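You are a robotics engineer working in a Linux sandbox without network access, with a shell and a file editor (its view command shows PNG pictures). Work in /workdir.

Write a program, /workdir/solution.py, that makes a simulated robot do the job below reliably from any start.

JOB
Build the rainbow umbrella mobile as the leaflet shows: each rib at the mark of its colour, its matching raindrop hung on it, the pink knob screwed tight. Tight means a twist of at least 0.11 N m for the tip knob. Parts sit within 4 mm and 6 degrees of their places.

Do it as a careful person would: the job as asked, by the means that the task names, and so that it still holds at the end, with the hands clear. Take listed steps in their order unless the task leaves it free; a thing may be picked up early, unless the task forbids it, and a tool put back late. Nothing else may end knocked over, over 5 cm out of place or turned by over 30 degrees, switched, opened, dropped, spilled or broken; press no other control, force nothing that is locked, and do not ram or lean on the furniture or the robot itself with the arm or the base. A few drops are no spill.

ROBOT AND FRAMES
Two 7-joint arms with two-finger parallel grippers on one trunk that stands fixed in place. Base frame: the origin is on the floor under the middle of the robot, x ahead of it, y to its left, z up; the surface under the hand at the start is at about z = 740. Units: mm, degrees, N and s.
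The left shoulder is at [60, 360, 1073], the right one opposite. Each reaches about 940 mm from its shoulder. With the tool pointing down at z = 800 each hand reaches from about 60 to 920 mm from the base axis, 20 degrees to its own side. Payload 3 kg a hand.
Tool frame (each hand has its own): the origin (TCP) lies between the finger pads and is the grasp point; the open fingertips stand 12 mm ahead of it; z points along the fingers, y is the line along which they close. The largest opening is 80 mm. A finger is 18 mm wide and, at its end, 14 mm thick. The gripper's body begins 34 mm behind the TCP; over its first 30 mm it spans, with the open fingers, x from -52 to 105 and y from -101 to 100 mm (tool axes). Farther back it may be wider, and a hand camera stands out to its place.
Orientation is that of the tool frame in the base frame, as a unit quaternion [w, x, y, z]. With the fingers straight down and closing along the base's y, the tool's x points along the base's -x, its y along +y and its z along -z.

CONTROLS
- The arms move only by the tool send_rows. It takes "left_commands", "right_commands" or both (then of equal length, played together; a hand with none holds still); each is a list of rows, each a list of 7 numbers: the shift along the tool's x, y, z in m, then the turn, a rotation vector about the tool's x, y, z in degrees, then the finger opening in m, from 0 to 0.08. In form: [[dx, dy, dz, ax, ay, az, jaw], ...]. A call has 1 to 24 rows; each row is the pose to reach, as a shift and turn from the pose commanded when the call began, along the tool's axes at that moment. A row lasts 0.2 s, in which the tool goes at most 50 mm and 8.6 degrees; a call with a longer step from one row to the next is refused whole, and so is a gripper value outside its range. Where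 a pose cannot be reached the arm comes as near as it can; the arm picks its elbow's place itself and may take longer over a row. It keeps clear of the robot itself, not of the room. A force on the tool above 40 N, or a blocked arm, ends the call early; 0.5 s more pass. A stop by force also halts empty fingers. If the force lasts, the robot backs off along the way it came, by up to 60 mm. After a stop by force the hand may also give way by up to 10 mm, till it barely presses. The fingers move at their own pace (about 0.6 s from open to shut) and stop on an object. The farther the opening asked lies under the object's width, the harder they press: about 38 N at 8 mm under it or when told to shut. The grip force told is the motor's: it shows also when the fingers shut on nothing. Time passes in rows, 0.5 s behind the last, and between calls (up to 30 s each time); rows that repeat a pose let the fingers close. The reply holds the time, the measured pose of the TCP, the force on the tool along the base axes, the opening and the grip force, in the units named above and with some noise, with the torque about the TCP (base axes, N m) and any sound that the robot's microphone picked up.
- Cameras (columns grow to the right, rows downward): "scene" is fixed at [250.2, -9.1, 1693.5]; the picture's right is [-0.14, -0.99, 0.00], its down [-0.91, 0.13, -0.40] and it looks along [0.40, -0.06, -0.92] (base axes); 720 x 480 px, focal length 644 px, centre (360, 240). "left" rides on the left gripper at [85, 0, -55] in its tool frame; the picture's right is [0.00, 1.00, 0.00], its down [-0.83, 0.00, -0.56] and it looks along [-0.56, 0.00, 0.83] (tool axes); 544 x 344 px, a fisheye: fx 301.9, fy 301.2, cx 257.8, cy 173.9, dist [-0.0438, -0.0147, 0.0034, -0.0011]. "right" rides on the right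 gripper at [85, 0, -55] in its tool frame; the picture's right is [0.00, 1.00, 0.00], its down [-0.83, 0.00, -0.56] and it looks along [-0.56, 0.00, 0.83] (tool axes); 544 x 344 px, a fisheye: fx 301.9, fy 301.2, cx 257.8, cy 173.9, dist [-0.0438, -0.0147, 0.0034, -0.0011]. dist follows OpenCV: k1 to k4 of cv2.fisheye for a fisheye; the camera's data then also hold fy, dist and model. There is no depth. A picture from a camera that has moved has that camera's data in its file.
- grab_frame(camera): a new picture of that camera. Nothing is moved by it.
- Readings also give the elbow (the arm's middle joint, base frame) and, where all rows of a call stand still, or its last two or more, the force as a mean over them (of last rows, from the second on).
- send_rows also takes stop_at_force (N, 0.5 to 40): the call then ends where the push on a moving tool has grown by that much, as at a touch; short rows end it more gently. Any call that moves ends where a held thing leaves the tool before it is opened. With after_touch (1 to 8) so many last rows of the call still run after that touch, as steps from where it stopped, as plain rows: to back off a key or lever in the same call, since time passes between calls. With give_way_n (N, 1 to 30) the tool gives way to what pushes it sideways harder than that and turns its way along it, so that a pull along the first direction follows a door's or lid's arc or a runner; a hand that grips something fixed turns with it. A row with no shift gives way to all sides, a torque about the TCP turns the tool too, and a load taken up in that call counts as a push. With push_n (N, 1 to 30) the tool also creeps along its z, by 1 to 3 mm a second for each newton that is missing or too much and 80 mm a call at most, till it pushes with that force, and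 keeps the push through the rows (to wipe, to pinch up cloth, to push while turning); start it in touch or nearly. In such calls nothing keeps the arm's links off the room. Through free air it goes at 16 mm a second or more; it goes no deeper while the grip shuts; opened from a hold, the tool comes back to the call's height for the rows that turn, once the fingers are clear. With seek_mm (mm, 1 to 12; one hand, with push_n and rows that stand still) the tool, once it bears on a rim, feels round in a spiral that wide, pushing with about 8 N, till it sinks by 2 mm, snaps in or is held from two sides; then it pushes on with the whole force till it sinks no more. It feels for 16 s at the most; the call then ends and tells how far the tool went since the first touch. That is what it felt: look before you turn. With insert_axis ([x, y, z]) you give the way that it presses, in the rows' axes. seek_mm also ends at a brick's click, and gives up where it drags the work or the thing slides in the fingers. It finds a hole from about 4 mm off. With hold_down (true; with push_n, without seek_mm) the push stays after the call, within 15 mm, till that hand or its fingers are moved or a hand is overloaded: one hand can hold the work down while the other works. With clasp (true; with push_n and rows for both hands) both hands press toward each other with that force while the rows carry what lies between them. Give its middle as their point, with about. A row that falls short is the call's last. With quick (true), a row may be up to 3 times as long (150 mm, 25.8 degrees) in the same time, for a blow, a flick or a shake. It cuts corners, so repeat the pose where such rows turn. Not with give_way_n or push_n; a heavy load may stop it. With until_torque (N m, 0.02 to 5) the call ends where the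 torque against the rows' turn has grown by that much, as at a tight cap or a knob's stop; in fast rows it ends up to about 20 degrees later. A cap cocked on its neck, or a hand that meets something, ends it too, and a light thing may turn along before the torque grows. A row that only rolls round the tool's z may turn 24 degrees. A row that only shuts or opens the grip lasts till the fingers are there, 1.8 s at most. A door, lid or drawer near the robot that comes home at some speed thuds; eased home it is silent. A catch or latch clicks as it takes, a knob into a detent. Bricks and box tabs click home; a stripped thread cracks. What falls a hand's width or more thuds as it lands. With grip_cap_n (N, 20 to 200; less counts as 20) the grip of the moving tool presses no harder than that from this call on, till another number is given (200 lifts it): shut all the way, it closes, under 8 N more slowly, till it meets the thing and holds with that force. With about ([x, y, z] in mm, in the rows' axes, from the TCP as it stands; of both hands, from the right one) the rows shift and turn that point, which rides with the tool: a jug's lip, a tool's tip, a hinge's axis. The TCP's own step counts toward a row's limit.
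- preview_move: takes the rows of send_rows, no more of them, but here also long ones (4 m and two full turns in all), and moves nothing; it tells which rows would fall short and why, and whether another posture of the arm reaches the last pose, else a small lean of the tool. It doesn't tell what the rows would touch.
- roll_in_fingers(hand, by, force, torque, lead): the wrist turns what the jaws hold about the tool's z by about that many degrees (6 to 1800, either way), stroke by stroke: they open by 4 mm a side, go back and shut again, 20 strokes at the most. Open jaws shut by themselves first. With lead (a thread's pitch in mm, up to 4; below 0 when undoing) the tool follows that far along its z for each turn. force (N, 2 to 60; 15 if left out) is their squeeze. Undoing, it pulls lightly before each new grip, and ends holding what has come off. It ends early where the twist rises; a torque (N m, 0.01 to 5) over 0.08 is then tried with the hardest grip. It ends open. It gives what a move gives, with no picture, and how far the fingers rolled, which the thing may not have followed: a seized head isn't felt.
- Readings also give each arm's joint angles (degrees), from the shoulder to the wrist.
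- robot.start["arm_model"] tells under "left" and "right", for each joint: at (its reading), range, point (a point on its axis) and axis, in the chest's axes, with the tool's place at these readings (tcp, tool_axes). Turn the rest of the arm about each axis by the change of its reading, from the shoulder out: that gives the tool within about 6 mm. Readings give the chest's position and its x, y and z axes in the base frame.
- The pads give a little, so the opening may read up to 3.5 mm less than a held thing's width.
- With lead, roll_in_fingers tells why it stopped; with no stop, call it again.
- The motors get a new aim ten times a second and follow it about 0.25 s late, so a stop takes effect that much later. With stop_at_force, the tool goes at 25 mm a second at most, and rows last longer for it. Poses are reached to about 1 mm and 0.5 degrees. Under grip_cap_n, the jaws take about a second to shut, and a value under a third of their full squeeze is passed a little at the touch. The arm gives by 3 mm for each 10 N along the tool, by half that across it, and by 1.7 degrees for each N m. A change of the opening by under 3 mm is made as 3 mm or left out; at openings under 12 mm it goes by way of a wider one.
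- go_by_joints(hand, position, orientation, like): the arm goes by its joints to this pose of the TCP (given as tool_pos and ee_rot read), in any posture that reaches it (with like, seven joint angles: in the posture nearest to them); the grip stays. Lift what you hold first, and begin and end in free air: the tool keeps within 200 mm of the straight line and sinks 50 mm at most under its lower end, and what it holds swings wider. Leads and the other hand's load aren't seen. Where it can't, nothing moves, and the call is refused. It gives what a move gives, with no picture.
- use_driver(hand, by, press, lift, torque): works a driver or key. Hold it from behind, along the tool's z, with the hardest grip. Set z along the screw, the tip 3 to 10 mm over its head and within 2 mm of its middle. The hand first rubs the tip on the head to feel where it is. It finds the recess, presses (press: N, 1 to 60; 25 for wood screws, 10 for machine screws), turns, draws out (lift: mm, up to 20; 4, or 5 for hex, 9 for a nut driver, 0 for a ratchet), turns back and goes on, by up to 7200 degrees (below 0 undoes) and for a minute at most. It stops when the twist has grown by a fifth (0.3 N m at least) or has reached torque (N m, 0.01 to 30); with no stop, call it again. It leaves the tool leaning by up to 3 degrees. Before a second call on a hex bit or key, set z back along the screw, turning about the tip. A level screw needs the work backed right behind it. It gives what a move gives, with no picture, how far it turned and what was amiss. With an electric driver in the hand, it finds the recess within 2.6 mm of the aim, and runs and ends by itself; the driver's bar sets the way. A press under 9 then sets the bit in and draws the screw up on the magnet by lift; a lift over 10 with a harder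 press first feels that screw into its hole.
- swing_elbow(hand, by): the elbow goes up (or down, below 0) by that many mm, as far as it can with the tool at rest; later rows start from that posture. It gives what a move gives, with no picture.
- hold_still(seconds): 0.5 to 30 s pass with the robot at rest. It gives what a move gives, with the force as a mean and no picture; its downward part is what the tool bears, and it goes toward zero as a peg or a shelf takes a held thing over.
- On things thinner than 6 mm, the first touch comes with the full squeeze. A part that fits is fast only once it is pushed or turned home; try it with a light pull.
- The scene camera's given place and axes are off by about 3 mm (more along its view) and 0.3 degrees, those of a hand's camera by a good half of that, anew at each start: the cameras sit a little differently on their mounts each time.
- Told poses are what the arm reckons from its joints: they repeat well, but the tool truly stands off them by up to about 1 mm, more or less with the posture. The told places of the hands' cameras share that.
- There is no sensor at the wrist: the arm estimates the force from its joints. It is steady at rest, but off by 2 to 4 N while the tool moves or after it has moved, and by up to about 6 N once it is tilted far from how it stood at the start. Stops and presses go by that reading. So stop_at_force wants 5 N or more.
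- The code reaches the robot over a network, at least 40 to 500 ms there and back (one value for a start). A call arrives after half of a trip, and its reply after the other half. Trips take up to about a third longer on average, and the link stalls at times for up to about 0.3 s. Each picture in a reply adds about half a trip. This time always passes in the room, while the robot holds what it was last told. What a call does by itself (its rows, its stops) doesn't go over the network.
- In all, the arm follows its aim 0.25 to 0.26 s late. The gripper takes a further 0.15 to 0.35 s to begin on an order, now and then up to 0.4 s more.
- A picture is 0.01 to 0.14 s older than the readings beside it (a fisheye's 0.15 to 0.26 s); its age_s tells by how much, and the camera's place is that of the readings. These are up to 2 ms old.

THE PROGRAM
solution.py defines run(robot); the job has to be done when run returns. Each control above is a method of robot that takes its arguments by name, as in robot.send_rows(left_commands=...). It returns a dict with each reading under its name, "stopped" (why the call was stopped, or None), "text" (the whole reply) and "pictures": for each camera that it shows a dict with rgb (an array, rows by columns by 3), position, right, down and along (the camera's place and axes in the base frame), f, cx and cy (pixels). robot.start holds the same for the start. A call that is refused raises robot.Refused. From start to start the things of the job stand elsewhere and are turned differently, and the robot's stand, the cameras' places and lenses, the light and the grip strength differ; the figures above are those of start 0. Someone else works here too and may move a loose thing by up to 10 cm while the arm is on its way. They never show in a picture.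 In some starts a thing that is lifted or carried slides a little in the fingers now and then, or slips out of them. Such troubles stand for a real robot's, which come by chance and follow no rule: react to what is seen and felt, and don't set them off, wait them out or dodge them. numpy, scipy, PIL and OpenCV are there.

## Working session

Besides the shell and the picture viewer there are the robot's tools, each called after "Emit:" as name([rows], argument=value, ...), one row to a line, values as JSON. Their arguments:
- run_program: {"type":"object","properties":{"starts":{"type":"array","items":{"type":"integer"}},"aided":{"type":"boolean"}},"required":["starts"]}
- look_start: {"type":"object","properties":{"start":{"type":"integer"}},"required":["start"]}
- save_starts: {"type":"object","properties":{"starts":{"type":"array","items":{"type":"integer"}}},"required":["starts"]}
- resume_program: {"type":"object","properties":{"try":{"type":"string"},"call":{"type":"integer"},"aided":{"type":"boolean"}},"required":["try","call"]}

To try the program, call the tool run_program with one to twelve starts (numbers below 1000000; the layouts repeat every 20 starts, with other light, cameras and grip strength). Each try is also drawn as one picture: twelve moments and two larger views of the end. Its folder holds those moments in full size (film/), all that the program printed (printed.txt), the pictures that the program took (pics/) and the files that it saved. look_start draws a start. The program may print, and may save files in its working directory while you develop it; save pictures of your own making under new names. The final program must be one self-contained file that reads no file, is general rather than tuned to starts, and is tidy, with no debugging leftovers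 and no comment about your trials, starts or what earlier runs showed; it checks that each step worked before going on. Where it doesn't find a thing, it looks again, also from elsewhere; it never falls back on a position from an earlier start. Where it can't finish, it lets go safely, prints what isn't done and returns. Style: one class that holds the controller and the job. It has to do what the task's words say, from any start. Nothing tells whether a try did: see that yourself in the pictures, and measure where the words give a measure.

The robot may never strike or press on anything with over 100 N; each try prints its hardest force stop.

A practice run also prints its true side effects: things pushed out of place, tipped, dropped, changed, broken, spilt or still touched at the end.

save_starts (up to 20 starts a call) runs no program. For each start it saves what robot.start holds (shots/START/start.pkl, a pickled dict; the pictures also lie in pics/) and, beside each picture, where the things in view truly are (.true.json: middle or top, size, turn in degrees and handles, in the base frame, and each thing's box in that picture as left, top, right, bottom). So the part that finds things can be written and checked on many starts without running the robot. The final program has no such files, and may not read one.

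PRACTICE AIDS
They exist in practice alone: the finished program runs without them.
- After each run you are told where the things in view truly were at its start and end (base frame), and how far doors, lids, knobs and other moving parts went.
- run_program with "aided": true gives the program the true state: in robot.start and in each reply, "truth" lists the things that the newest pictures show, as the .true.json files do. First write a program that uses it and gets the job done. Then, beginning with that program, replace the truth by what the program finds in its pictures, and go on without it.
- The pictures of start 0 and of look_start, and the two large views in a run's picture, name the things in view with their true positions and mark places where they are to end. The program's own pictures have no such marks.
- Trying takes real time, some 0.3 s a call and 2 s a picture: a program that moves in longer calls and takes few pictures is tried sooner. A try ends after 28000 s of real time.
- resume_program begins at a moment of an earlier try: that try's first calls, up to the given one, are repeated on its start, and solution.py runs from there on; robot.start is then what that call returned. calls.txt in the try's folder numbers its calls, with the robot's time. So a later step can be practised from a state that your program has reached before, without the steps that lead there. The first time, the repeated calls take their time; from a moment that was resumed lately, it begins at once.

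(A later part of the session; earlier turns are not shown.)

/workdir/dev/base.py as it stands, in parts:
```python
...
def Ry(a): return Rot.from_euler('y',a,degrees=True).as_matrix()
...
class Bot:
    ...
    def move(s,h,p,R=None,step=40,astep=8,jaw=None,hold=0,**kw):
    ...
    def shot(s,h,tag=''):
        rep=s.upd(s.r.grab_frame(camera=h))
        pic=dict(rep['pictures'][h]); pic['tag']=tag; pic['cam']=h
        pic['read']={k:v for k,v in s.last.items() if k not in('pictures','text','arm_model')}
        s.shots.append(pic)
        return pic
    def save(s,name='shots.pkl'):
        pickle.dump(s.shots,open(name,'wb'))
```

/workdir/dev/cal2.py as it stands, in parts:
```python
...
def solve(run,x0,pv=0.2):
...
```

View /workdir/v/a.png

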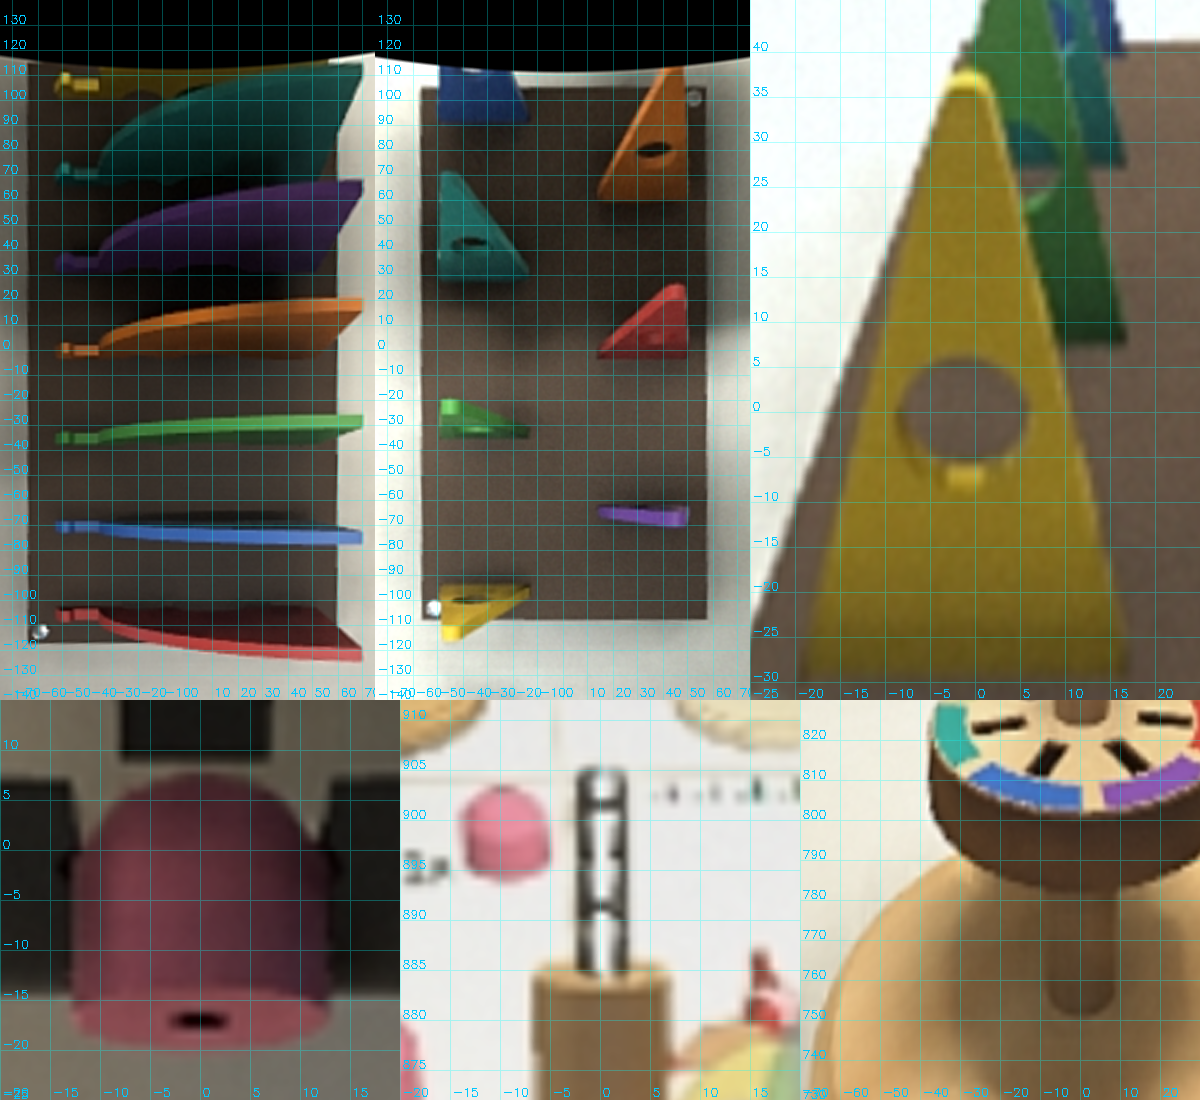

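```bash
cd /workdir; mkdir -p src; cat > src/1_geometry.py <<'EOF'
"""Builds the rainbow umbrella mobile: ribs, crown ring, knob, raindrops.

Everything is found with the two hand cameras. Outline models of the parts are fitted to the
edges in the pictures, first coarsely from above and then from close by before each grip and
each placing. Poses are 4 x 4 matrices; units are mm, degrees, N and s.
"""
import cv2
import numpy as np
from numpy.linalg import inv, norm
from scipy.optimize import linear_sum_assignment
from scipy.spatial.transform import Rotation


# ------------------------------------------------------------------ poses

def shift(x=0.0, y=0.0, z=0.0):
    pose = np.eye(4)
    pose[:3, 3] = x, y, z
    return pose


def turn(x=0.0, y=0.0, z=0.0):
    """The pose turned by the rotation vector x, y, z."""
    pose = np.eye(4)
    pose[:3, :3] = Rotation.from_rotvec([x, y, z], degrees=True).as_matrix()
    return pose


def twist(step):
    return shift(*step[:3]) @ turn(*step[3:])


def untwist(pose):
    return np.r_[pose[:3, 3], Rotation.from_matrix(pose[:3, :3]).as_rotvec(degrees=True)]


def carry(pose, points):
    return np.asarray(points, float) @ pose[:3, :3].T + pose[:3, 3]


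def spot(pose):
    return pose[:3, 3]


def bearing(vector):
    return np.degrees(np.arctan2(vector[1], vector[0]))


def wrap(angle, middle=0.0):
    return (angle - middle + 180.0) % 360.0 - 180.0 + middle


def lean(pose):
    """The angle between a pose's z and the vertical."""
    return np.degrees(np.arccos(np.clip(abs(pose[2, 2]), 0.0, 1.0)))


def unit(vectors):
    return vectors / np.maximum(norm(vectors, axis=-1, keepdims=True), 1e-9)


def arc(x, z, radius, first, last, count):
    angles = np.radians(np.linspace(first, last, count))
    return [(x + radius * np.cos(a), z + radius * np.sin(a)) for a in angles]


DOWN = turn(y=180.0)        # fingers down, hand camera toward the robot


# ------------------------------------------------------------------ shapes
# A shape has edge samples (point, tangent, the normals of the two faces that meet there and
# the outward direction), solids that hide what lies behind them, and points on its skin.

def shape(edges=(), solids=(), skin=()):
    return {"edges": np.array(edges, float).reshape(-1, 5, 3), "solids": list(solids),
            "skin": np.array(skin, float).reshape(-1, 3)}


def box(low, high):
    """A solid: its pose, its corners and no outline."""
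    return np.eye(4), np.minimum(low, high), np.maximum(low, high), None


def prism(loops, half, pose=np.eye(4)):
    """A solid with an outline in x and z (four cells a mm) that reaches `half` along y."""
    low, high = np.min(loops[0], 0), np.max(loops[0], 0)
    cells = np.zeros(np.ceil((high - low)[::-1] * 4 + 1).astype(int), np.uint8)
    cv2.fillPoly(cells, [np.int32(np.round((np.array(p) - low) * 4)) for p in loops], 1)
    return pose, np.array([low[0], -half, low[1]]), np.array([high[0], half, high[1]]), cells


def cylinder(radius, bottom, top):
    return prism([arc(0, 0, radius, 0, 360, 33)], (top - bottom) / 2,
                 shift(z=(top + bottom) / 2) @ turn(x=90))


def along(a, b, step):
    """Points on a line, each in the middle of a piece about `step` long."""
    a, b = np.array(a, float), np.array(b, float)
    count = max(1, round(norm(b - a) / step))
    return [a + (b - a) * (k + 0.5) / count for k in range(count)]


def marking(a, b, outward, facing, step=1.5):
    """Edge samples of a line that shows wherever it isn't hidden."""
    tangent, facing = unit(np.subtract(b, a)), np.array(facing, float)
    return [(p, tangent, facing, -facing, outward) for p in along(a, b, step)]


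def plate(loops, half=2.0):
    """A flat part: an outline (counterclockwise) with holes (clockwise) in x and z."""
    edges, y = [], np.array([0.0, 1.0, 0.0])
    for loop in loops:
        corners = np.array([(x, 0.0, z) for x, z in loop])
        tangents = unit(np.roll(corners, -1, 0) - corners)
        walls = np.cross(y, tangents)
        for k, (a, b) in enumerate(zip(corners, np.roll(corners, -1, 0))):
            for p in along(a, b, 2.0):
                edges += [(p + side * half * y, tangents[k], walls[k], side * y, walls[k] + side * y)
                          for side in (-1, 1)]
            if walls[k] @ tangents[k - 1] > 0.05:
                edges += [(a + part * half * y, y, walls[k - 1], walls[k], walls[k - 1] + walls[k])
                          for part in (-0.45, -0.15, 0.15, 0.45)]
    skin = np.array([edge[0] for edge in edges])[::3]
    return shape(edges, [prism(loops, half)], skin)


def lathe(profile, solids, facets=48):
    """A round part: a profile (radius, height), counterclockwise, turned about z."""
    edges, corners = [], np.array([(r, 0.0, z) for r, z in profile])
    tangents = unit(np.diff(corners, axis=0))
    walls = np.cross([0.0, 1.0, 0.0], tangents)
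    before, after = turn(z=-180 / facets), turn(z=180 / facets)
    for k, wall in enumerate(walls):
        edges += [(p, tangents[k], carry(before, wall), carry(after, wall), wall)
                  for p in along(corners[k], corners[k + 1], 1.5)]
        if k:
            edges.append((corners[k], (0, 1, 0), walls[k - 1], wall, walls[k - 1] + wall))
    edges = np.concatenate([carry(turn(z=360 * k / facets), edges) for k in range(facets)])
    return shape(edges, solids, edges[::7, 0])


def hub_shape():
    """The stand, from the middle of its hub's top; x points at the red mark."""
    up, edges, tones = (0, 0, 1), [], []
    inner, outer, half = SLOT_RADIUS - 6.6, SLOT_RADIUS + 6.6, 2.75
    slot = marking((inner, -1.5, 0), (inner, 1.5, 0), (-1, 0, 0), up, 1.0)
    mark = []
    for side in (-1, 1):
        slot += marking((inner + 1, side * half, 0), (outer - 1, side * half, 0), (0, side, 0), up)
        mark += list(carry(turn(z=side * 21.75), marking((30, 0, 0), (36, 0, 0), (0, side, 0), up)))
    for angle in (-19, -16, -13, -10, 10, 13, 16, 19):
        mark += list(carry(turn(z=angle), marking((28.7, -1, 0), (28.7, 1, 0), (-1, 0, 0), up, 2)))
    for k in range(7):
        edges += list(carry(turn(z=k * SECTOR), slot + mark))
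        tones += [DARK] * len(slot) + [k] * len(mark)
    drums = [(65, -88, -74), (38, -16, -0.5), (7, 0, POST_TOP), (2.5, POST_TOP, STUD_TOP)]
    skin = [(x, y, top) for radius, _, top in drums for x, y in arc(0, 0, radius, 0, 345, 24)]
    return {**shape(edges, [cylinder(*drum) for drum in drums[1:]], skin), "tones": np.array(tones)}


def pads_shape(opening):
    """The black finger pads in the tool frame."""
    edges, front = [], (1, 0, 0)
    for side in (-1, 1):
        def y(depth):
            return side * (opening / 2 + depth)
        edges += marking((8.8, y(8.4), -3), (8.8, y(8.4), 9), (0, side, 0), front, 0.8)
        edges += marking((8.8, y(1), 10.45), (8.8, y(7), 10.45), (0, 0, 1), front, 0.8)
        edges += marking((-7, y(7.4), -4.3), (7, y(7.4), -4.3), (0, side, 0), (0, 0, -1), 1.2)
        edges += marking((-8.8, y(1), -4.3), (-8.8, y(6), -4.3), (-1, 0, 0), (0, 0, -1), 0.8)
    return shape(edges)


def hand_shape(opening):
    """The gripper with its camera, as boxes in the tool frame."""
    solids = [box((-27, -102, -130), (27, 102, -34)), box((-53, -22, -130), (0, 22, -42)),
              box((-56, -56, -260), (56, 56, -105))]
    for side in (-1, 1):
        gap = side * opening / 2
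        solids += [box((-9.5, gap, -5), (9.5, gap + side * 14.5, 12.5)),
                   box((-10, gap + side * 7, -12), (10, gap + side * 20, -3)),
                   box((-11.5, gap + side * 10, -36), (11.5, gap + side * 26, -12))]
    return shape(solids=solids + [box((30, -19, -110), (106, 19, -38))])


def rack_shape(length, width):
    x, y = np.meshgrid(np.linspace(-length / 2, length / 2, 25), np.linspace(-width / 2, width / 2, 13))
    return shape(solids=[box((-length / 2, -width / 2, -RACK_HEIGHT), (length / 2, width / 2, 0))],
                 skin=np.stack([x, y, 0 * x], -1))


COLOURS = ("red", "orange", "yellow", "green", "teal", "blue", "purple")   # round the hub
HUES = np.array([1.0, 25.0, 48.0, 117.0, 178.0, 222.0, 268.0, 338.0])      # these and pink
PINK, DARK = 7, 8

TABLE = 740.0
RACK_HEIGHT = 17.5
HUB_HEIGHT = 88.0
POST_TOP, STUD_TOP = 56.6, 78.0         # over the hub
SLOT_RADIUS = 20.75
SECTOR = 360.0 / 7
TAB_DEPTH = 13.6
RING_HEIGHT = 12.0

# A rib: from the middle of its tab's root, x toward the hook. A raindrop: from its hole.
RIB_OUTLINE = [(-11.6, 0), (-6, 0), (-6, -12.6), (-5, -TAB_DEPTH), (5, -TAB_DEPTH), (6, -12.6), (6, 0),
               (15.4, 0), (18, 3.6), (23, 6.3), (30, 7.3), (37, 6.3), (42, 3.6), (44.7, 0), (48.6, 0),
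               (51.5, 3.2), (56.5, 4.4), (61.5, 3.2), (64.5, 0), (89.9, 0), (91.1, 3), (86.8, 8.6),
               (84, 8.6), (83, 4.7), (74, 4.7), (71.5, 13), (68.7, 18.8), (63.8, 25.9), (58.8, 31.2),
               (48.8, 38.7), (38.8, 44.1), (28.8, 48.3), (18.8, 51.6), (8.8, 54.1), (-1.2, 55.7),
               (-11.6, 56.6)]
DROP_OUTLINE = arc(0, -26.5, 18, 166, 374, 15) + arc(0, 34.8, 2.4, 14, 166, 4)
SHAPES = {
    "rib": plate([RIB_OUTLINE]),
    "raindrop": plate([DROP_OUTLINE, arc(0, 0, 7, 360, 20, 18)]),
    "ring": lathe([(3.3, 6), (3.3, 0), (18, 0), (18, RING_HEIGHT), (3.3, RING_HEIGHT), (3.3, 6)],
                  [prism([arc(0, 0, 18, 0, 360, 33), arc(0, 0, 3.3, 360, 0, 17)], RING_HEIGHT / 2,
                         shift(z=RING_HEIGHT / 2) @ turn(x=90))]),
    "knob": lathe([(0, 0), (12.8, 0), (12.8, 15.5), (11.7, 18.8), (9.2, 21.8), (5, 23.9), (0, 24.6)],
                  [cylinder(12.6, 0, 15.5), cylinder(9, 15.5, 21.5)]),
    "stand": hub_shape(),
    "rib rack": rack_shape(234, 124),
    "raindrop rack": rack_shape(213, 114),
}
# Where the parts stand in their racks, from the middle of the rack's top.
RACK_PLACES = {
    "rib": [shift(35 * k, -42.9, 0) @ turn(z=90) for k in range(-3, 4)],
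    "raindrop": [shift(32 * k, 32 if k % 2 else -32, 30) @ turn(z=-90) for k in range(-3, 4)],
}
EOF
cat > src/2_vision.py <<'EOF'


# ------------------------------------------------------------------ pictures
# A view is a white-balanced picture with its lens and the poses of its camera and its hand.
# A thing is a dict with a shape, a pose and a tone (a colour's index, PINK or DARK).

CAMERA = shift(85.0, 0.0, -54.65) @ turn(y=-34.25) @ turn(z=90.0)      # in the tool frame


def thing(form, pose, tone=None):
    return {"shape": form, "pose": pose, "tone": tone}


def project(view, points):
    """Pixel places of points in a fisheye picture."""
    x, y, z = np.moveaxis(carry(inv(view["pose"]), points), -1, 0)
    radius = np.maximum(np.hypot(x, y), 1e-9)
    angle = np.minimum(np.arctan2(radius, z), 1.3)
    scale = angle * np.polyval([*view["dist"][::-1], 1.0], angle ** 2) / radius
    return np.stack([x * scale, y * scale], -1) * view["focal"] + view["centre"]


def in_picture(view, pixels, border=4):
    size = np.array(view["rgb"].shape[1::-1])
    return ((pixels > border) & (pixels < size - 1 - border)).all(-1) \
        & (norm(pixels - view["centre"], axis=-1) < 292)


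def sample(image, pixels, how=cv2.INTER_LINEAR):
    return cv2.remap(image, pixels.astype(np.float32), None, how, borderMode=cv2.BORDER_REPLICATE)


def hidden(points, eye, things):
    """Which points lie behind the solids of these things, seen from `eye`."""
    behind = np.zeros(len(points), bool)
    for item in things:
        for pose, low, high, cells in item["shape"]["solids"]:
            back = inv(item["pose"] @ pose)
            start, end = carry(back, points), carry(back, eye)
            if np.all((end > low) & (end < high)):
                continue
            ray = end - start + 1e-9
            a, b = (low - start) / ray, (high - start) / ray
            enter = np.maximum(np.minimum(a, b).max(1), 0.0)
            leave = np.minimum(np.maximum(a, b).min(1), 1.0)
            hit = np.flatnonzero((enter < leave) & ~behind)
            if cells is not None and len(hit):
                parts = np.linspace(enter[hit], leave[hit], 14, axis=1)[..., None]
                inside = start[hit, None] + parts * ray[hit, None]
                index = np.round((inside - low) * 4).astype(int)
                hit = hit[cells[index[..., 2], index[..., 0]].any(1)]
            behind[hit] = True
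    return behind


def hue_and_saturation(rgb):
    hsv = cv2.cvtColor(np.clip(rgb, 1.0, None).astype(np.float32), cv2.COLOR_RGB2HSV)
    return hsv[..., 0], hsv[..., 1]


def likeness(rgb, tone):
    """From 0 to 1: how well colours match the hue of a tone."""
    hue, saturation = hue_and_saturation(rgb)
    width = np.array([16.0, 11.0, 13.0, 35.0, 25.0, 22.0, 28.0, 22.0])[tone]
    return np.exp(-(wrap(hue - HUES[tone]) / width) ** 2) * np.clip((saturation - 0.12) / 0.25, 0, 1)


def white_balance(rgb):
    """The colour of the bright, nearly grey and unclipped part of a picture."""
    pixels = cv2.GaussianBlur(rgb.astype(np.float32), (0, 0), 1.0).reshape(-1, 3)
    pixels = pixels[(pixels.max(1) < 250) & (pixels.min(1) > 0.65 * pixels.max(1))]
    pixels = pixels[pixels.min(1) >= np.percentile(pixels.min(1), 60)]
    return np.median(pixels / pixels.mean(1, keepdims=True), 0)


# ------------------------------------------------------------------ fitting outlines

def match_edges(view, item, reach, others):
    """Looks for a thing's outline within `reach` pixels of where its pose puts it.

    Gives the outline's visible points, the pixels by which each moves across the edge for a mm,
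    the distance to the edge found and that edge's weight (0 where there is none).
    """
    form, pose, eye = item["shape"], item["pose"], spot(view["pose"])
    edges = form["edges"] @ pose[:3, :3].T
    edges[:, 0] += spot(pose)
    sight = eye - edges[:, 0]
    keep = (edges[:, 2] * sight).sum(1) * (edges[:, 3] * sight).sum(1) < 0
    keep &= in_picture(view, project(view, edges[:, 0]))
    keep[keep] = ~hidden(edges[keep, 0] + 0.35 * unit(edges[keep, 4]), eye, [item, *others])
    points, tones = edges[keep, 0], np.broadcast_to(form.get("tones", item["tone"]), len(keep))[keep]
    if not len(points):
        return points, points, np.zeros(0), np.zeros(0)
    pixels = project(view, points)
    slope = np.stack([project(view, points + 0.1 * axis) - pixels for axis in np.eye(3)], 2) * 10
    ahead = unit(np.einsum("nij,nj->ni", slope, edges[keep, 1]))
    across = ahead[:, ::-1] * [1, -1]
    across *= np.sign(np.einsum("ni,nij,nj->n", across, slope, edges[keep, 4]))[:, None]

    steps = np.arange(-reach - 2.0, reach + 2.01, 0.5)
    line = pixels[:, None] + steps[:, None] * across[:, None]
    profile = np.mean([sample(view["rgb"], line + k * ahead[:, None], cv2.INTER_CUBIC)
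                       for k in (-0.8, 0.0, 0.8)], 0)
    strength = norm(profile[:, 5:-2] - profile[:, 2:-5], axis=2)
    strength = (strength[:, 1:] + strength[:, :-1]) / 2
    inner, outer = profile[:, :-6], profile[:, 6:]
    dark, tint = (tones == DARK)[:, None], np.minimum(tones, PINK)[:, None]
    darker = (outer.sum(2) - inner.sum(2)) / np.maximum(outer.sum(2), 30.0)
    fitting = np.where(dark, np.clip(2.5 * darker, 0, 1),
                       np.clip(likeness(inner, tint) - 0.8 * likeness(outer, tint), 0, 1))[:, 1:-1]
    before, here, after = strength[:, :-2], strength[:, 1:-1], strength[:, 2:]
    steps = steps[4:-4]
    score = np.sqrt(here) * fitting * ((here >= before) & (here > after) & (here > 7) & (fitting > 0.15))
    best = (score * (1 - 0.5 * (steps / reach) ** 2)).argmax(1)
    at = np.arange(len(best)), best
    bend = np.minimum(before[at] - 2 * here[at] + after[at], -1e-6)
    offset = steps[best] + np.clip(0.25 * (before[at] - after[at]) / bend, -0.25, 0.25)
    return points, np.einsum("ni,nij->nj", across, slope), offset, np.minimum(score[at] / 3.5, 1.0)


def fit(views, items, slack, others=(), reaches=(6, 4, 2.5, 2), frame=None):
    """Moves things as one body till their outlines lie on the edges in the views.

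    `slack` tells how far off the six coordinates of `frame` (else of the first thing) may be.
    Gives the motion in the base frame, the share of the outline found and the points found.
    """
    frame = items[0]["pose"] if frame is None else frame
    stiffness = np.diag(1.0 / np.square(slack))
    step, motion, share, found = np.zeros(6), np.eye(4), 0.0, 0
    for reach in reaches:
        moved = [{**item, "pose": motion @ item["pose"]} for item in items]
        matches = [match_edges(view, item, reach,
                               [*view["hands"], *others, *(m for m in moved if m is not item)])
                   for view in views for item in moved]
        points, slopes, offsets, weights = (np.concatenate(part) for part in zip(*matches))
        if np.count_nonzero(weights) < 8:
            return motion, 0.0, 0
        now = motion @ frame
        rows = np.hstack([slopes @ now[:3, :3],
                          np.radians(np.cross(points - spot(now), slopes) @ now[:3, :3])])
        change = np.zeros(6)
        for scale in np.geomspace(reach, max(0.5, reach / 4), 8):
            weight = weights / (1 + ((offsets - rows @ change) / scale) ** 2) ** 2
            change = np.linalg.solve(rows.T @ (rows * weight[:, None]) + stiffness,
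                                     rows.T @ (weight * offsets) - stiffness @ step)
        step = untwist(twist(step) @ twist(change))
        motion = frame @ twist(step) @ inv(frame)
        found = np.count_nonzero((weights > 0) & (abs(offsets - rows @ change) < 1.0))
        share = found / len(points)
    return motion, share, found


# ------------------------------------------------------------------ searching the table

CELL = 2.0
GRID = np.stack(np.meshgrid(np.arange(280, 960, CELL), np.arange(-560, 360, CELL), indexing="ij"), -1)


def plan(view, height):
    """The picture laid out on a level plane, and where it shows that plane."""
    points = np.dstack([GRID, np.full(GRID.shape[:2], height)])
    pixels, sparse = project(view, points), points[2::4, 2::4]
    behind = hidden(sparse.reshape(-1, 3), spot(view["pose"]), view["hands"]).reshape(sparse.shape[:2])
    behind = cv2.resize(cv2.dilate(behind.astype(np.uint8), np.ones((3, 3))), GRID.shape[1::-1])
    return sample(view["rgb"], pixels), in_picture(view, pixels) & (behind == 0)


def paleness(views, height):
    """Near 0 where some view shows bare table, well below it on dark or coloured things."""
    layers = []
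    for view in views:
        rgb, seen = plan(view, height)
        level = np.log(np.maximum(rgb.min(2), 12.0))
        layers.append(np.where(seen, level - np.percentile(level[seen], 75), np.nan))
    return np.array(layers)


def stencil(mask):
    return (mask / mask.sum()).astype(np.float32)


def offsets_within(radius):
    return np.mgrid[-radius:radius + 1:CELL, -radius:radius + 1:CELL]


def smooth(image, kernel):
    return cv2.filter2D(image.astype(np.float32), -1, kernel.astype(np.float32))


def peaks(score, count, apart=30):
    """The cells with the highest scores, some way apart."""
    score, cells = score.copy(), []
    for _ in range(count):
        cells.append(np.unravel_index(score.argmax(), score.shape))
        score[norm(GRID - GRID[cells[-1]], axis=2) < apart] = -np.inf
    return cells


def rack_guesses(views, form):
    """Dark oblongs of a rack's size with pale table on all four sides."""
    pale = np.nan_to_num(np.fmax.reduce(paleness(views, TABLE + RACK_HEIGHT)), nan=-0.6)
    half, (x, y), scores = form["solids"][0][2], offsets_within(150), []
    yaws = np.arange(-18, 19, 3)
    for yaw in np.radians(yaws):
        u, v = x * np.cos(yaw) + y * np.sin(yaw), y * np.cos(yaw) - x * np.sin(yaw)
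        sides = []
        for a, b, length, width in ((u, v, half[0], half[1]), (v, u, half[1], half[0])):
            for sign in (-1, 1):
                band = (abs(b) < width) & (abs(sign * a - length) < 12)
                sides.append(smooth(pale, stencil(band & (sign * a > length))
                                    - stencil(band & (sign * a < length))))
        scores.append(np.mean(sides, 0) + np.min(sides, 0))
    return [shift(*GRID[cell], TABLE + RACK_HEIGHT) @ turn(z=yaws[np.argmax(scores, 0)[cell]])
            for cell in peaks(np.max(scores, 0), 3)]


def stand_guesses(views):
    """Places round which the hues go once through the rainbow, as on the hub."""
    x, y = offsets_within(40)
    wheel = stencil(abs(np.hypot(x, y) - 33) < 3.5) * np.exp(-1j * np.arctan2(y, x))
    total, count = 0.0, 0.0
    for view in views:
        rgb, seen = plan(view, TABLE + HUB_HEIGHT)
        hue, saturation = hue_and_saturation(rgb)
        phase = np.interp(hue, [*HUES[:7], HUES[0] + 360], np.linspace(0, 2 * np.pi, 8))
        total = total + seen * np.clip((saturation - 0.12) / 0.25, 0, 1) * np.exp(1j * phase)
        count = count + seen
    field = total / np.maximum(count, 1)
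    match = smooth(field.real, wheel.real) - smooth(field.imag, wheel.imag) \
        + 1j * (smooth(field.real, wheel.imag) + smooth(field.imag, wheel.real))
    return [shift(*GRID[cell], TABLE + HUB_HEIGHT) @ turn(z=-np.angle(match[cell], deg=True))
            for cell in peaks(abs(match), 3)]


def ring_guesses(views):
    """Dark grey discs with pale table all round."""
    x, y = offsets_within(34)
    radius, angle = np.hypot(x, y), np.degrees(np.arctan2(y, x))
    pale = np.nan_to_num(np.fmax.reduce(paleness(views, TABLE + RING_HEIGHT / 2)), nan=-0.6)
    round_it = [smooth(pale, stencil((abs(radius - 24) < 4) & (abs(wrap(angle - a)) < 30)))
                for a in range(0, 360, 60)]
    score = np.sort(round_it, 0)[1] - smooth(pale, stencil(abs(radius - 11) < 5))
    return [shift(*GRID[cell], TABLE) for cell in peaks(score, 4)]


def tone_map(views, tone, height):
    """How well the views agree that there is something of this tone at this height."""
    layers = [np.where(seen, likeness(rgb, tone), np.nan) for rgb, seen in (plan(v, height) for v in views)]
    return np.nansum(layers, 0) / np.maximum(np.isfinite(layers).sum(0), min(2, len(views)))


def knob_guesses(views):
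    """Pink blobs."""
    radius = np.hypot(*offsets_within(30))
    score = smooth(tone_map(views, PINK, TABLE + 12), stencil(radius < 11) - stencil(abs(radius - 25) < 4))
    return [shift(*GRID[cell], TABLE) for cell in peaks(score, 4)]


def face_tones(views, item, others):
    """How well the visible face of a flat part matches each of the seven colours."""
    outline = item["shape"]["skin"] * [1, 0, 1]
    middle = outline.mean(0) + [0, 0, 12]
    points, votes = carry(item["pose"], middle + 0.75 * (outline - middle)), []
    for view in views:
        pixels = project(view, points)
        seen = in_picture(view, pixels) & ~hidden(points, spot(view["pose"]), [*view["hands"], *others])
        if seen.any():
            votes.append(likeness(sample(view["rgb"], pixels[None, seen]), np.arange(7)[:, None]))
    return np.hstack(votes).mean(1) if votes else np.zeros(7)
EOF
cat > dev/e4.py <<'EOF'
def run(robot):
    b=Bot(robot); b.verbose=False
    try:
        for tilt,x,z in ((0,610,1060),(34,610,1050)):
            for h,y in (('left',120),('right',-230)):
                b.move(h,[x,y,z],Ry(tilt)@DOWN,hold=4); b.shot(h,'survey')
    finally:
        b.save()
EOF
cat dev/base.py dev/e4.py > solution.py
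cat > dev/t1.py <<'EOF'
import sys,pickle,json,time; sys.path.insert(0,'dev')
exec(open('src/1_geometry.py').read()+open('src/2_vision.py').read())
np.set_printoptions(suppress=True,linewidth=200,precision=2)
def mk(pic,opening=80,mount=np.eye(4),wb=None):
    T=np.eye(4); u,_,vt=np.linalg.svd(np.array([pic['right'],pic['down'],pic['along']]).T); T[:3,:3]=u@vt; T[:3,3]=pic['position']
    tool=T@inv(CAMERA)
    wb=white_balance(pic['rgb']) if wb is None else wb
    return dict(rgb=(pic['rgb']/wb).astype(np.float32),pose=tool@mount@CAMERA,tool=tool,focal=np.array([pic['f'],pic['fy']]),centre=np.array([pic['cx'],pic['cy']])-0.5,dist=list(pic['dist']),hands=[thing(hand_shape(opening),tool)])
def calib(v,opening):
    m,s,n=fit([{**v,'hands':[]}],[thing(pads_shape(opening),v['tool'],DARK)],[2,2,2,.2,.2,.2],reaches=(12,8,4,2,2),frame=v['tool']@shift(*spot(CAMERA)))
    return inv(v['tool'])@inv(m)@v['tool'],s,n
if __name__=='__main__':
    cal=pickle.load(open('v/cal.pkl','rb')); C=shift(*spot(CAMERA))
    for run in cal:
        S=pickle.load(open(run+'/shots.pkl','rb'))
        for h,sl in (('left',slice(4,10)),('right',slice(10,16))):
            R=[]
            for s in S:
                if s['cam']==h:
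                    M,sh,n=calib(mk(s),s['read'][h+'_grip_width']); R.append([*untwist(inv(C)@M@C),sh])
            print(run,h,np.median(R,0),np.std(R,0),'bundle',cal[run][sl])
    R=[]
    for s in range(20):
        d=pickle.load(open(f'shots/{s}/start.pkl','rb'))
        for h in ('left','right'):
            M,sh,n=calib(mk(d['pictures'][h]),d[h+'_grip_width']); R.append([*untwist(inv(C)@M@C),sh])
    R=np.array(R); print(R.mean(0),R.std(0),R.min(0),R.max(0))
EOF
python3 dev/t1.py
```

```text
Traceback (most recent call last):
  File "/workdir/dev/t1.py", line 20, in <module>
    M,sh,n=calib(mk(s),s['read'][h+'_grip_width']); R.append([*untwist(inv(C)@M@C),sh])
           ~~~~~^^^^^^^^^^^^^^^^^^^^^^^^^^^^^^^^^^
  File "/workdir/dev/t1.py", line 10, in calib
    m,s,n=fit([{**v,'hands':[]}],[thing(pads_shape(opening),v['tool'],DARK)],[2,2,2,.2,.2,.2],reaches=(12,8,4,2,2),frame=v['tool']@shift(*spot(CAMERA)))
          ~~~^^^^^^^^^^^^^^^^^^^^^^^^^^^^^^^^^^^^^^^^^^^^^^^^^^^^^^^^^^^^^^^^^^^^^^^^^^^^^^^^^^^^^^^^^^^^^^^^^^^^^^^^^^^^^^^^^^^^^^^^^^^^^^^^^^^^^^^^^^^
  File "<string>", line 362, in fit
  File "<string>", line 343, in match_edges
ValueError: operands could not be broadcast together with shapes (82,47) (82,49) 
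```

```bash
cd /workdir && ls -la . src dev runs && cat src/1_geometry.py
```

```text
.:
total 40
drwxr-xr-x  9 agent agent 4096 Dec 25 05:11 .
drwxr-xr-x 22 root  root  4096 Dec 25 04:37 ..
drwxr-xr-x  2 agent agent 4096 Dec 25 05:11 dev
drwxr-xr-x  2 agent agent 4096 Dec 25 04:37 pics
drwxr-xr-x  7 agent agent 4096 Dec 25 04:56 runs
drwxr-xr-x 22 agent agent 4096 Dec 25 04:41 shots
-rw-r--r--  1 agent agent 2811 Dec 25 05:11 solution.py
drwxr-xr-x  2 agent agent 4096 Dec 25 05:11 src
drwxr-xr-x  3 agent agent 4096 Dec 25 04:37 start0
drwxr-xr-x  2 agent agent 4096 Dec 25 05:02 v

dev:
total 64
drwxr-xr-x 2 agent agent 4096 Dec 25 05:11 .
drwxr-xr-x 9 agent agent 4096 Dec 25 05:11 ..
-rw-r--r-- 1 agent agent 2539 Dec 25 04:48 base.py
-rw-r--r-- 1 agent agent 4146 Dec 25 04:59 cal1.py
-rw-r--r-- 1 agent agent 2287 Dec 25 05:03 cal2.py
-rw-r--r-- 1 agent agent 1672 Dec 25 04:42 e1.py
-rw-r--r-- 1 agent agent 4001 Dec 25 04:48 e2.py
-rw-r--r-- 1 agent agent 3010 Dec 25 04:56 e3.py
-rw-r--r-- 1 agent agent  272 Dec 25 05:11 e4.py
-rw-r--r-- 1 agent agent  903 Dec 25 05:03 f1.py
-rw-r--r-- 1 agent agent 1574 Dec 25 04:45 geo.py
-rw-r--r-- 1 agent agent  860 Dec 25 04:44 mont.py
-rw-r--r-- 1 agent agent 2784 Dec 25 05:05 o1.py
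-rw-r--r-- 1 agent agent  702 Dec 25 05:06 o2.py
-rw-r--r-- 1 agent agent 1669 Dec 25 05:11 t1.py

runs:
total 28
drwxr-xr-x 7 agent agent 4096 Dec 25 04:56 .
drwxr-xr-x 9 agent agent 4096 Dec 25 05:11 ..
drwxr-xr-x 4 agent agent 4096 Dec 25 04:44 002_start0
drwxr-xr-x 4 agent agent 4096 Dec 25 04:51 003_start0
drwxr-xr-x 4 agent agent 4096 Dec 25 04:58 004_start0
drwxr-xr-x 4 agent agent 4096 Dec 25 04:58 004_start20
drwxr-xr-x 4 agent agent 4096 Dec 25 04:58 004_start40

src:
total 36
drwxr-xr-x 2 agent agent  4096 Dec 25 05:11 .
drwxr-xr-x 9 agent agent  4096 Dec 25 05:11 ..
-rw-r--r-- 1 agent agent  9922 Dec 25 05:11 1_geometry.py
-rw-r--r-- 1 agent agent 12975 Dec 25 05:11 2_vision.py
"""Builds the rainbow umbrella mobile: ribs, crown ring, knob, raindrops.

Everything is found with the two hand cameras. Outline models of the parts are fitted to the
edges in the pictures, first coarsely from above and then from close by before each grip and
each placing. Poses are 4 x 4 matrices; units are mm, degrees, N and s.
"""
import cv2
import numpy as np
from numpy.linalg import inv, norm
from scipy.optimize import linear_sum_assignment
from scipy.spatial.transform import Rotation


# ------------------------------------------------------------------ poses

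def shift(x=0.0, y=0.0, z=0.0):
    pose = np.eye(4)
    pose[:3, 3] = x, y, z
    return pose


def turn(x=0.0, y=0.0, z=0.0):
    """The pose turned by the rotation vector x, y, z."""
    pose = np.eye(4)
    pose[:3, :3] = Rotation.from_rotvec([x, y, z], degrees=True).as_matrix()
    return pose


def twist(step):
    return shift(*step[:3]) @ turn(*step[3:])


def untwist(pose):
    return np.r_[pose[:3, 3], Rotation.from_matrix(pose[:3, :3]).as_rotvec(degrees=True)]


def carry(pose, points):
    return np.asarray(points, float) @ pose[:3, :3].T + pose[:3, 3]


def spot(pose):
    return pose[:3, 3]


def bearing(vector):
    return np.degrees(np.arctan2(vector[1], vector[0]))


def wrap(angle, middle=0.0):
    return (angle - middle + 180.0) % 360.0 - 180.0 + middle


def lean(pose):
    """The angle between a pose's z and the vertical."""
    return np.degrees(np.arccos(np.clip(abs(pose[2, 2]), 0.0, 1.0)))


def unit(vectors):
    return vectors / np.maximum(norm(vectors, axis=-1, keepdims=True), 1e-9)


def arc(x, z, radius, first, last, count):
    angles = np.radians(np.linspace(first, last, count))
    return [(x + radius * np.cos(a), z + radius * np.sin(a)) for a in angles]


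DOWN = turn(y=180.0)        # fingers down, hand camera toward the robot


# ------------------------------------------------------------------ shapes
# A shape has edge samples (point, tangent, the normals of the two faces that meet there and
# the outward direction), solids that hide what lies behind them, and points on its skin.

def shape(edges=(), solids=(), skin=()):
    return {"edges": np.array(edges, float).reshape(-1, 5, 3), "solids": list(solids),
            "skin": np.array(skin, float).reshape(-1, 3)}


def box(low, high):
    """A solid: its pose, its corners and no outline."""
    return np.eye(4), np.minimum(low, high), np.maximum(low, high), None


def prism(loops, half, pose=np.eye(4)):
    """A solid with an outline in x and z (four cells a mm) that reaches `half` along y."""
    low, high = np.min(loops[0], 0), np.max(loops[0], 0)
    cells = np.zeros(np.ceil((high - low)[::-1] * 4 + 1).astype(int), np.uint8)
    cv2.fillPoly(cells, [np.int32(np.round((np.array(p) - low) * 4)) for p in loops], 1)
    return pose, np.array([low[0], -half, low[1]]), np.array([high[0], half, high[1]]), cells


def cylinder(radius, bottom, top):
    return prism([arc(0, 0, radius, 0, 360, 33)], (top - bottom) / 2,
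                 shift(z=(top + bottom) / 2) @ turn(x=90))


def along(a, b, step):
    """Points on a line, each in the middle of a piece about `step` long."""
    a, b = np.array(a, float), np.array(b, float)
    count = max(1, round(norm(b - a) / step))
    return [a + (b - a) * (k + 0.5) / count for k in range(count)]


def marking(a, b, outward, facing, step=1.5):
    """Edge samples of a line that shows wherever it isn't hidden."""
    tangent, facing = unit(np.subtract(b, a)), np.array(facing, float)
    return [(p, tangent, facing, -facing, outward) for p in along(a, b, step)]


def plate(loops, half=2.0):
    """A flat part: an outline (counterclockwise) with holes (clockwise) in x and z."""
    edges, y = [], np.array([0.0, 1.0, 0.0])
    for loop in loops:
        corners = np.array([(x, 0.0, z) for x, z in loop])
        tangents = unit(np.roll(corners, -1, 0) - corners)
        walls = np.cross(y, tangents)
        for k, (a, b) in enumerate(zip(corners, np.roll(corners, -1, 0))):
            for p in along(a, b, 2.0):
                edges += [(p + side * half * y, tangents[k], walls[k], side * y, walls[k] + side * y)
                          for side in (-1, 1)]
            if walls[k] @ tangents[k - 1] > 0.05:
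                edges += [(a + part * half * y, y, walls[k - 1], walls[k], walls[k - 1] + walls[k])
                          for part in (-0.45, -0.15, 0.15, 0.45)]
    skin = np.array([edge[0] for edge in edges])[::3]
    return shape(edges, [prism(loops, half)], skin)


def lathe(profile, solids, facets=48):
    """A round part: a profile (radius, height), counterclockwise, turned about z."""
    edges, corners = [], np.array([(r, 0.0, z) for r, z in profile])
    tangents = unit(np.diff(corners, axis=0))
    walls = np.cross([0.0, 1.0, 0.0], tangents)
    before, after = turn(z=-180 / facets), turn(z=180 / facets)
    for k, wall in enumerate(walls):
        edges += [(p, tangents[k], carry(before, wall), carry(after, wall), wall)
                  for p in along(corners[k], corners[k + 1], 1.5)]
        if k:
            edges.append((corners[k], (0, 1, 0), walls[k - 1], wall, walls[k - 1] + wall))
    edges = np.concatenate([carry(turn(z=360 * k / facets), edges) for k in range(facets)])
    return shape(edges, solids, edges[::7, 0])


def hub_shape():
    """The stand, from the middle of its hub's top; x points at the red mark."""
    up, edges, tones = (0, 0, 1), [], []
    inner, outer, half = SLOT_RADIUS - 6.6, SLOT_RADIUS + 6.6, 2.75
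    slot = marking((inner, -1.5, 0), (inner, 1.5, 0), (-1, 0, 0), up, 1.0)
    mark = []
    for side in (-1, 1):
        slot += marking((inner + 1, side * half, 0), (outer - 1, side * half, 0), (0, side, 0), up)
        mark += list(carry(turn(z=side * 21.75), marking((30, 0, 0), (36, 0, 0), (0, side, 0), up)))
    for angle in (-19, -16, -13, -10, 10, 13, 16, 19):
        mark += list(carry(turn(z=angle), marking((28.7, -1, 0), (28.7, 1, 0), (-1, 0, 0), up, 2)))
    for k in range(7):
        edges += list(carry(turn(z=k * SECTOR), slot + mark))
        tones += [DARK] * len(slot) + [k] * len(mark)
    drums = [(65, -88, -74), (38, -16, -0.5), (7, 0, POST_TOP), (2.5, POST_TOP, STUD_TOP)]
    skin = [(x, y, top) for radius, _, top in drums for x, y in arc(0, 0, radius, 0, 345, 24)]
    return {**shape(edges, [cylinder(*drum) for drum in drums[1:]], skin), "tones": np.array(tones)}


def pads_shape(opening):
    """The black finger pads in the tool frame."""
    edges, front = [], (1, 0, 0)
    for side in (-1, 1):
        def y(depth):
            return side * (opening / 2 + depth)
        edges += marking((8.8, y(8.4), -3), (8.8, y(8.4), 9), (0, side, 0), front, 0.8)
        edges += marking((8.8, y(1), 10.45), (8.8, y(7), 10.45), (0, 0, 1), front, 0.8)
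        edges += marking((-7, y(7.4), -4.3), (7, y(7.4), -4.3), (0, side, 0), (0, 0, -1), 1.2)
        edges += marking((-8.8, y(1), -4.3), (-8.8, y(6), -4.3), (-1, 0, 0), (0, 0, -1), 0.8)
    return shape(edges)


def hand_shape(opening):
    """The gripper with its camera, as boxes in the tool frame."""
    solids = [box((-27, -102, -130), (27, 102, -34)), box((-53, -22, -130), (0, 22, -42)),
              box((-56, -56, -260), (56, 56, -105))]
    for side in (-1, 1):
        gap = side * opening / 2
        solids += [box((-9.5, gap, -5), (9.5, gap + side * 14.5, 12.5)),
                   box((-10, gap + side * 7, -12), (10, gap + side * 20, -3)),
                   box((-11.5, gap + side * 10, -36), (11.5, gap + side * 26, -12))]
    return shape(solids=solids + [box((30, -19, -110), (106, 19, -38))])


def rack_shape(length, width):
    x, y = np.meshgrid(np.linspace(-length / 2, length / 2, 25), np.linspace(-width / 2, width / 2, 13))
    return shape(solids=[box((-length / 2, -width / 2, -RACK_HEIGHT), (length / 2, width / 2, 0))],
                 skin=np.stack([x, y, 0 * x], -1))


COLOURS = ("red", "orange", "yellow", "green", "teal", "blue", "purple")   # round the hub
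HUES = np.array([1.0, 25.0, 48.0, 117.0, 178.0, 222.0, 268.0, 338.0])      # these and pink
PINK, DARK = 7, 8

TABLE = 740.0
RACK_HEIGHT = 17.5
HUB_HEIGHT = 88.0
POST_TOP, STUD_TOP = 56.6, 78.0         # over the hub
SLOT_RADIUS = 20.75
SECTOR = 360.0 / 7
TAB_DEPTH = 13.6
RING_HEIGHT = 12.0

# A rib: from the middle of its tab's root, x toward the hook. A raindrop: from its hole.
RIB_OUTLINE = [(-11.6, 0), (-6, 0), (-6, -12.6), (-5, -TAB_DEPTH), (5, -TAB_DEPTH), (6, -12.6), (6, 0),
               (15.4, 0), (18, 3.6), (23, 6.3), (30, 7.3), (37, 6.3), (42, 3.6), (44.7, 0), (48.6, 0),
               (51.5, 3.2), (56.5, 4.4), (61.5, 3.2), (64.5, 0), (89.9, 0), (91.1, 3), (86.8, 8.6),
               (84, 8.6), (83, 4.7), (74, 4.7), (71.5, 13), (68.7, 18.8), (63.8, 25.9), (58.8, 31.2),
               (48.8, 38.7), (38.8, 44.1), (28.8, 48.3), (18.8, 51.6), (8.8, 54.1), (-1.2, 55.7),
               (-11.6, 56.6)]
DROP_OUTLINE = arc(0, -26.5, 18, 166, 374, 15) + arc(0, 34.8, 2.4, 14, 166, 4)
SHAPES = {
    "rib": plate([RIB_OUTLINE]),
    "raindrop": plate([DROP_OUTLINE, arc(0, 0, 7, 360, 20, 18)]),
    "ring": lathe([(3.3, 6), (3.3, 0), (18, 0), (18, RING_HEIGHT), (3.3, RING_HEIGHT), (3.3, 6)],
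                  [prism([arc(0, 0, 18, 0, 360, 33), arc(0, 0, 3.3, 360, 0, 17)], RING_HEIGHT / 2,
                         shift(z=RING_HEIGHT / 2) @ turn(x=90))]),
    "knob": lathe([(0, 0), (12.8, 0), (12.8, 15.5), (11.7, 18.8), (9.2, 21.8), (5, 23.9), (0, 24.6)],
                  [cylinder(12.6, 0, 15.5), cylinder(9, 15.5, 21.5)]),
    "stand": hub_shape(),
    "rib rack": rack_shape(234, 124),
    "raindrop rack": rack_shape(213, 114),
}
# Where the parts stand in their racks, from the middle of the rack's top.
RACK_PLACES = {
    "rib": [shift(35 * k, -42.9, 0) @ turn(z=90) for k in range(-3, 4)],
    "raindrop": [shift(32 * k, 32 if k % 2 else -32, 30) @ turn(z=-90) for k in range(-3, 4)],
}
```

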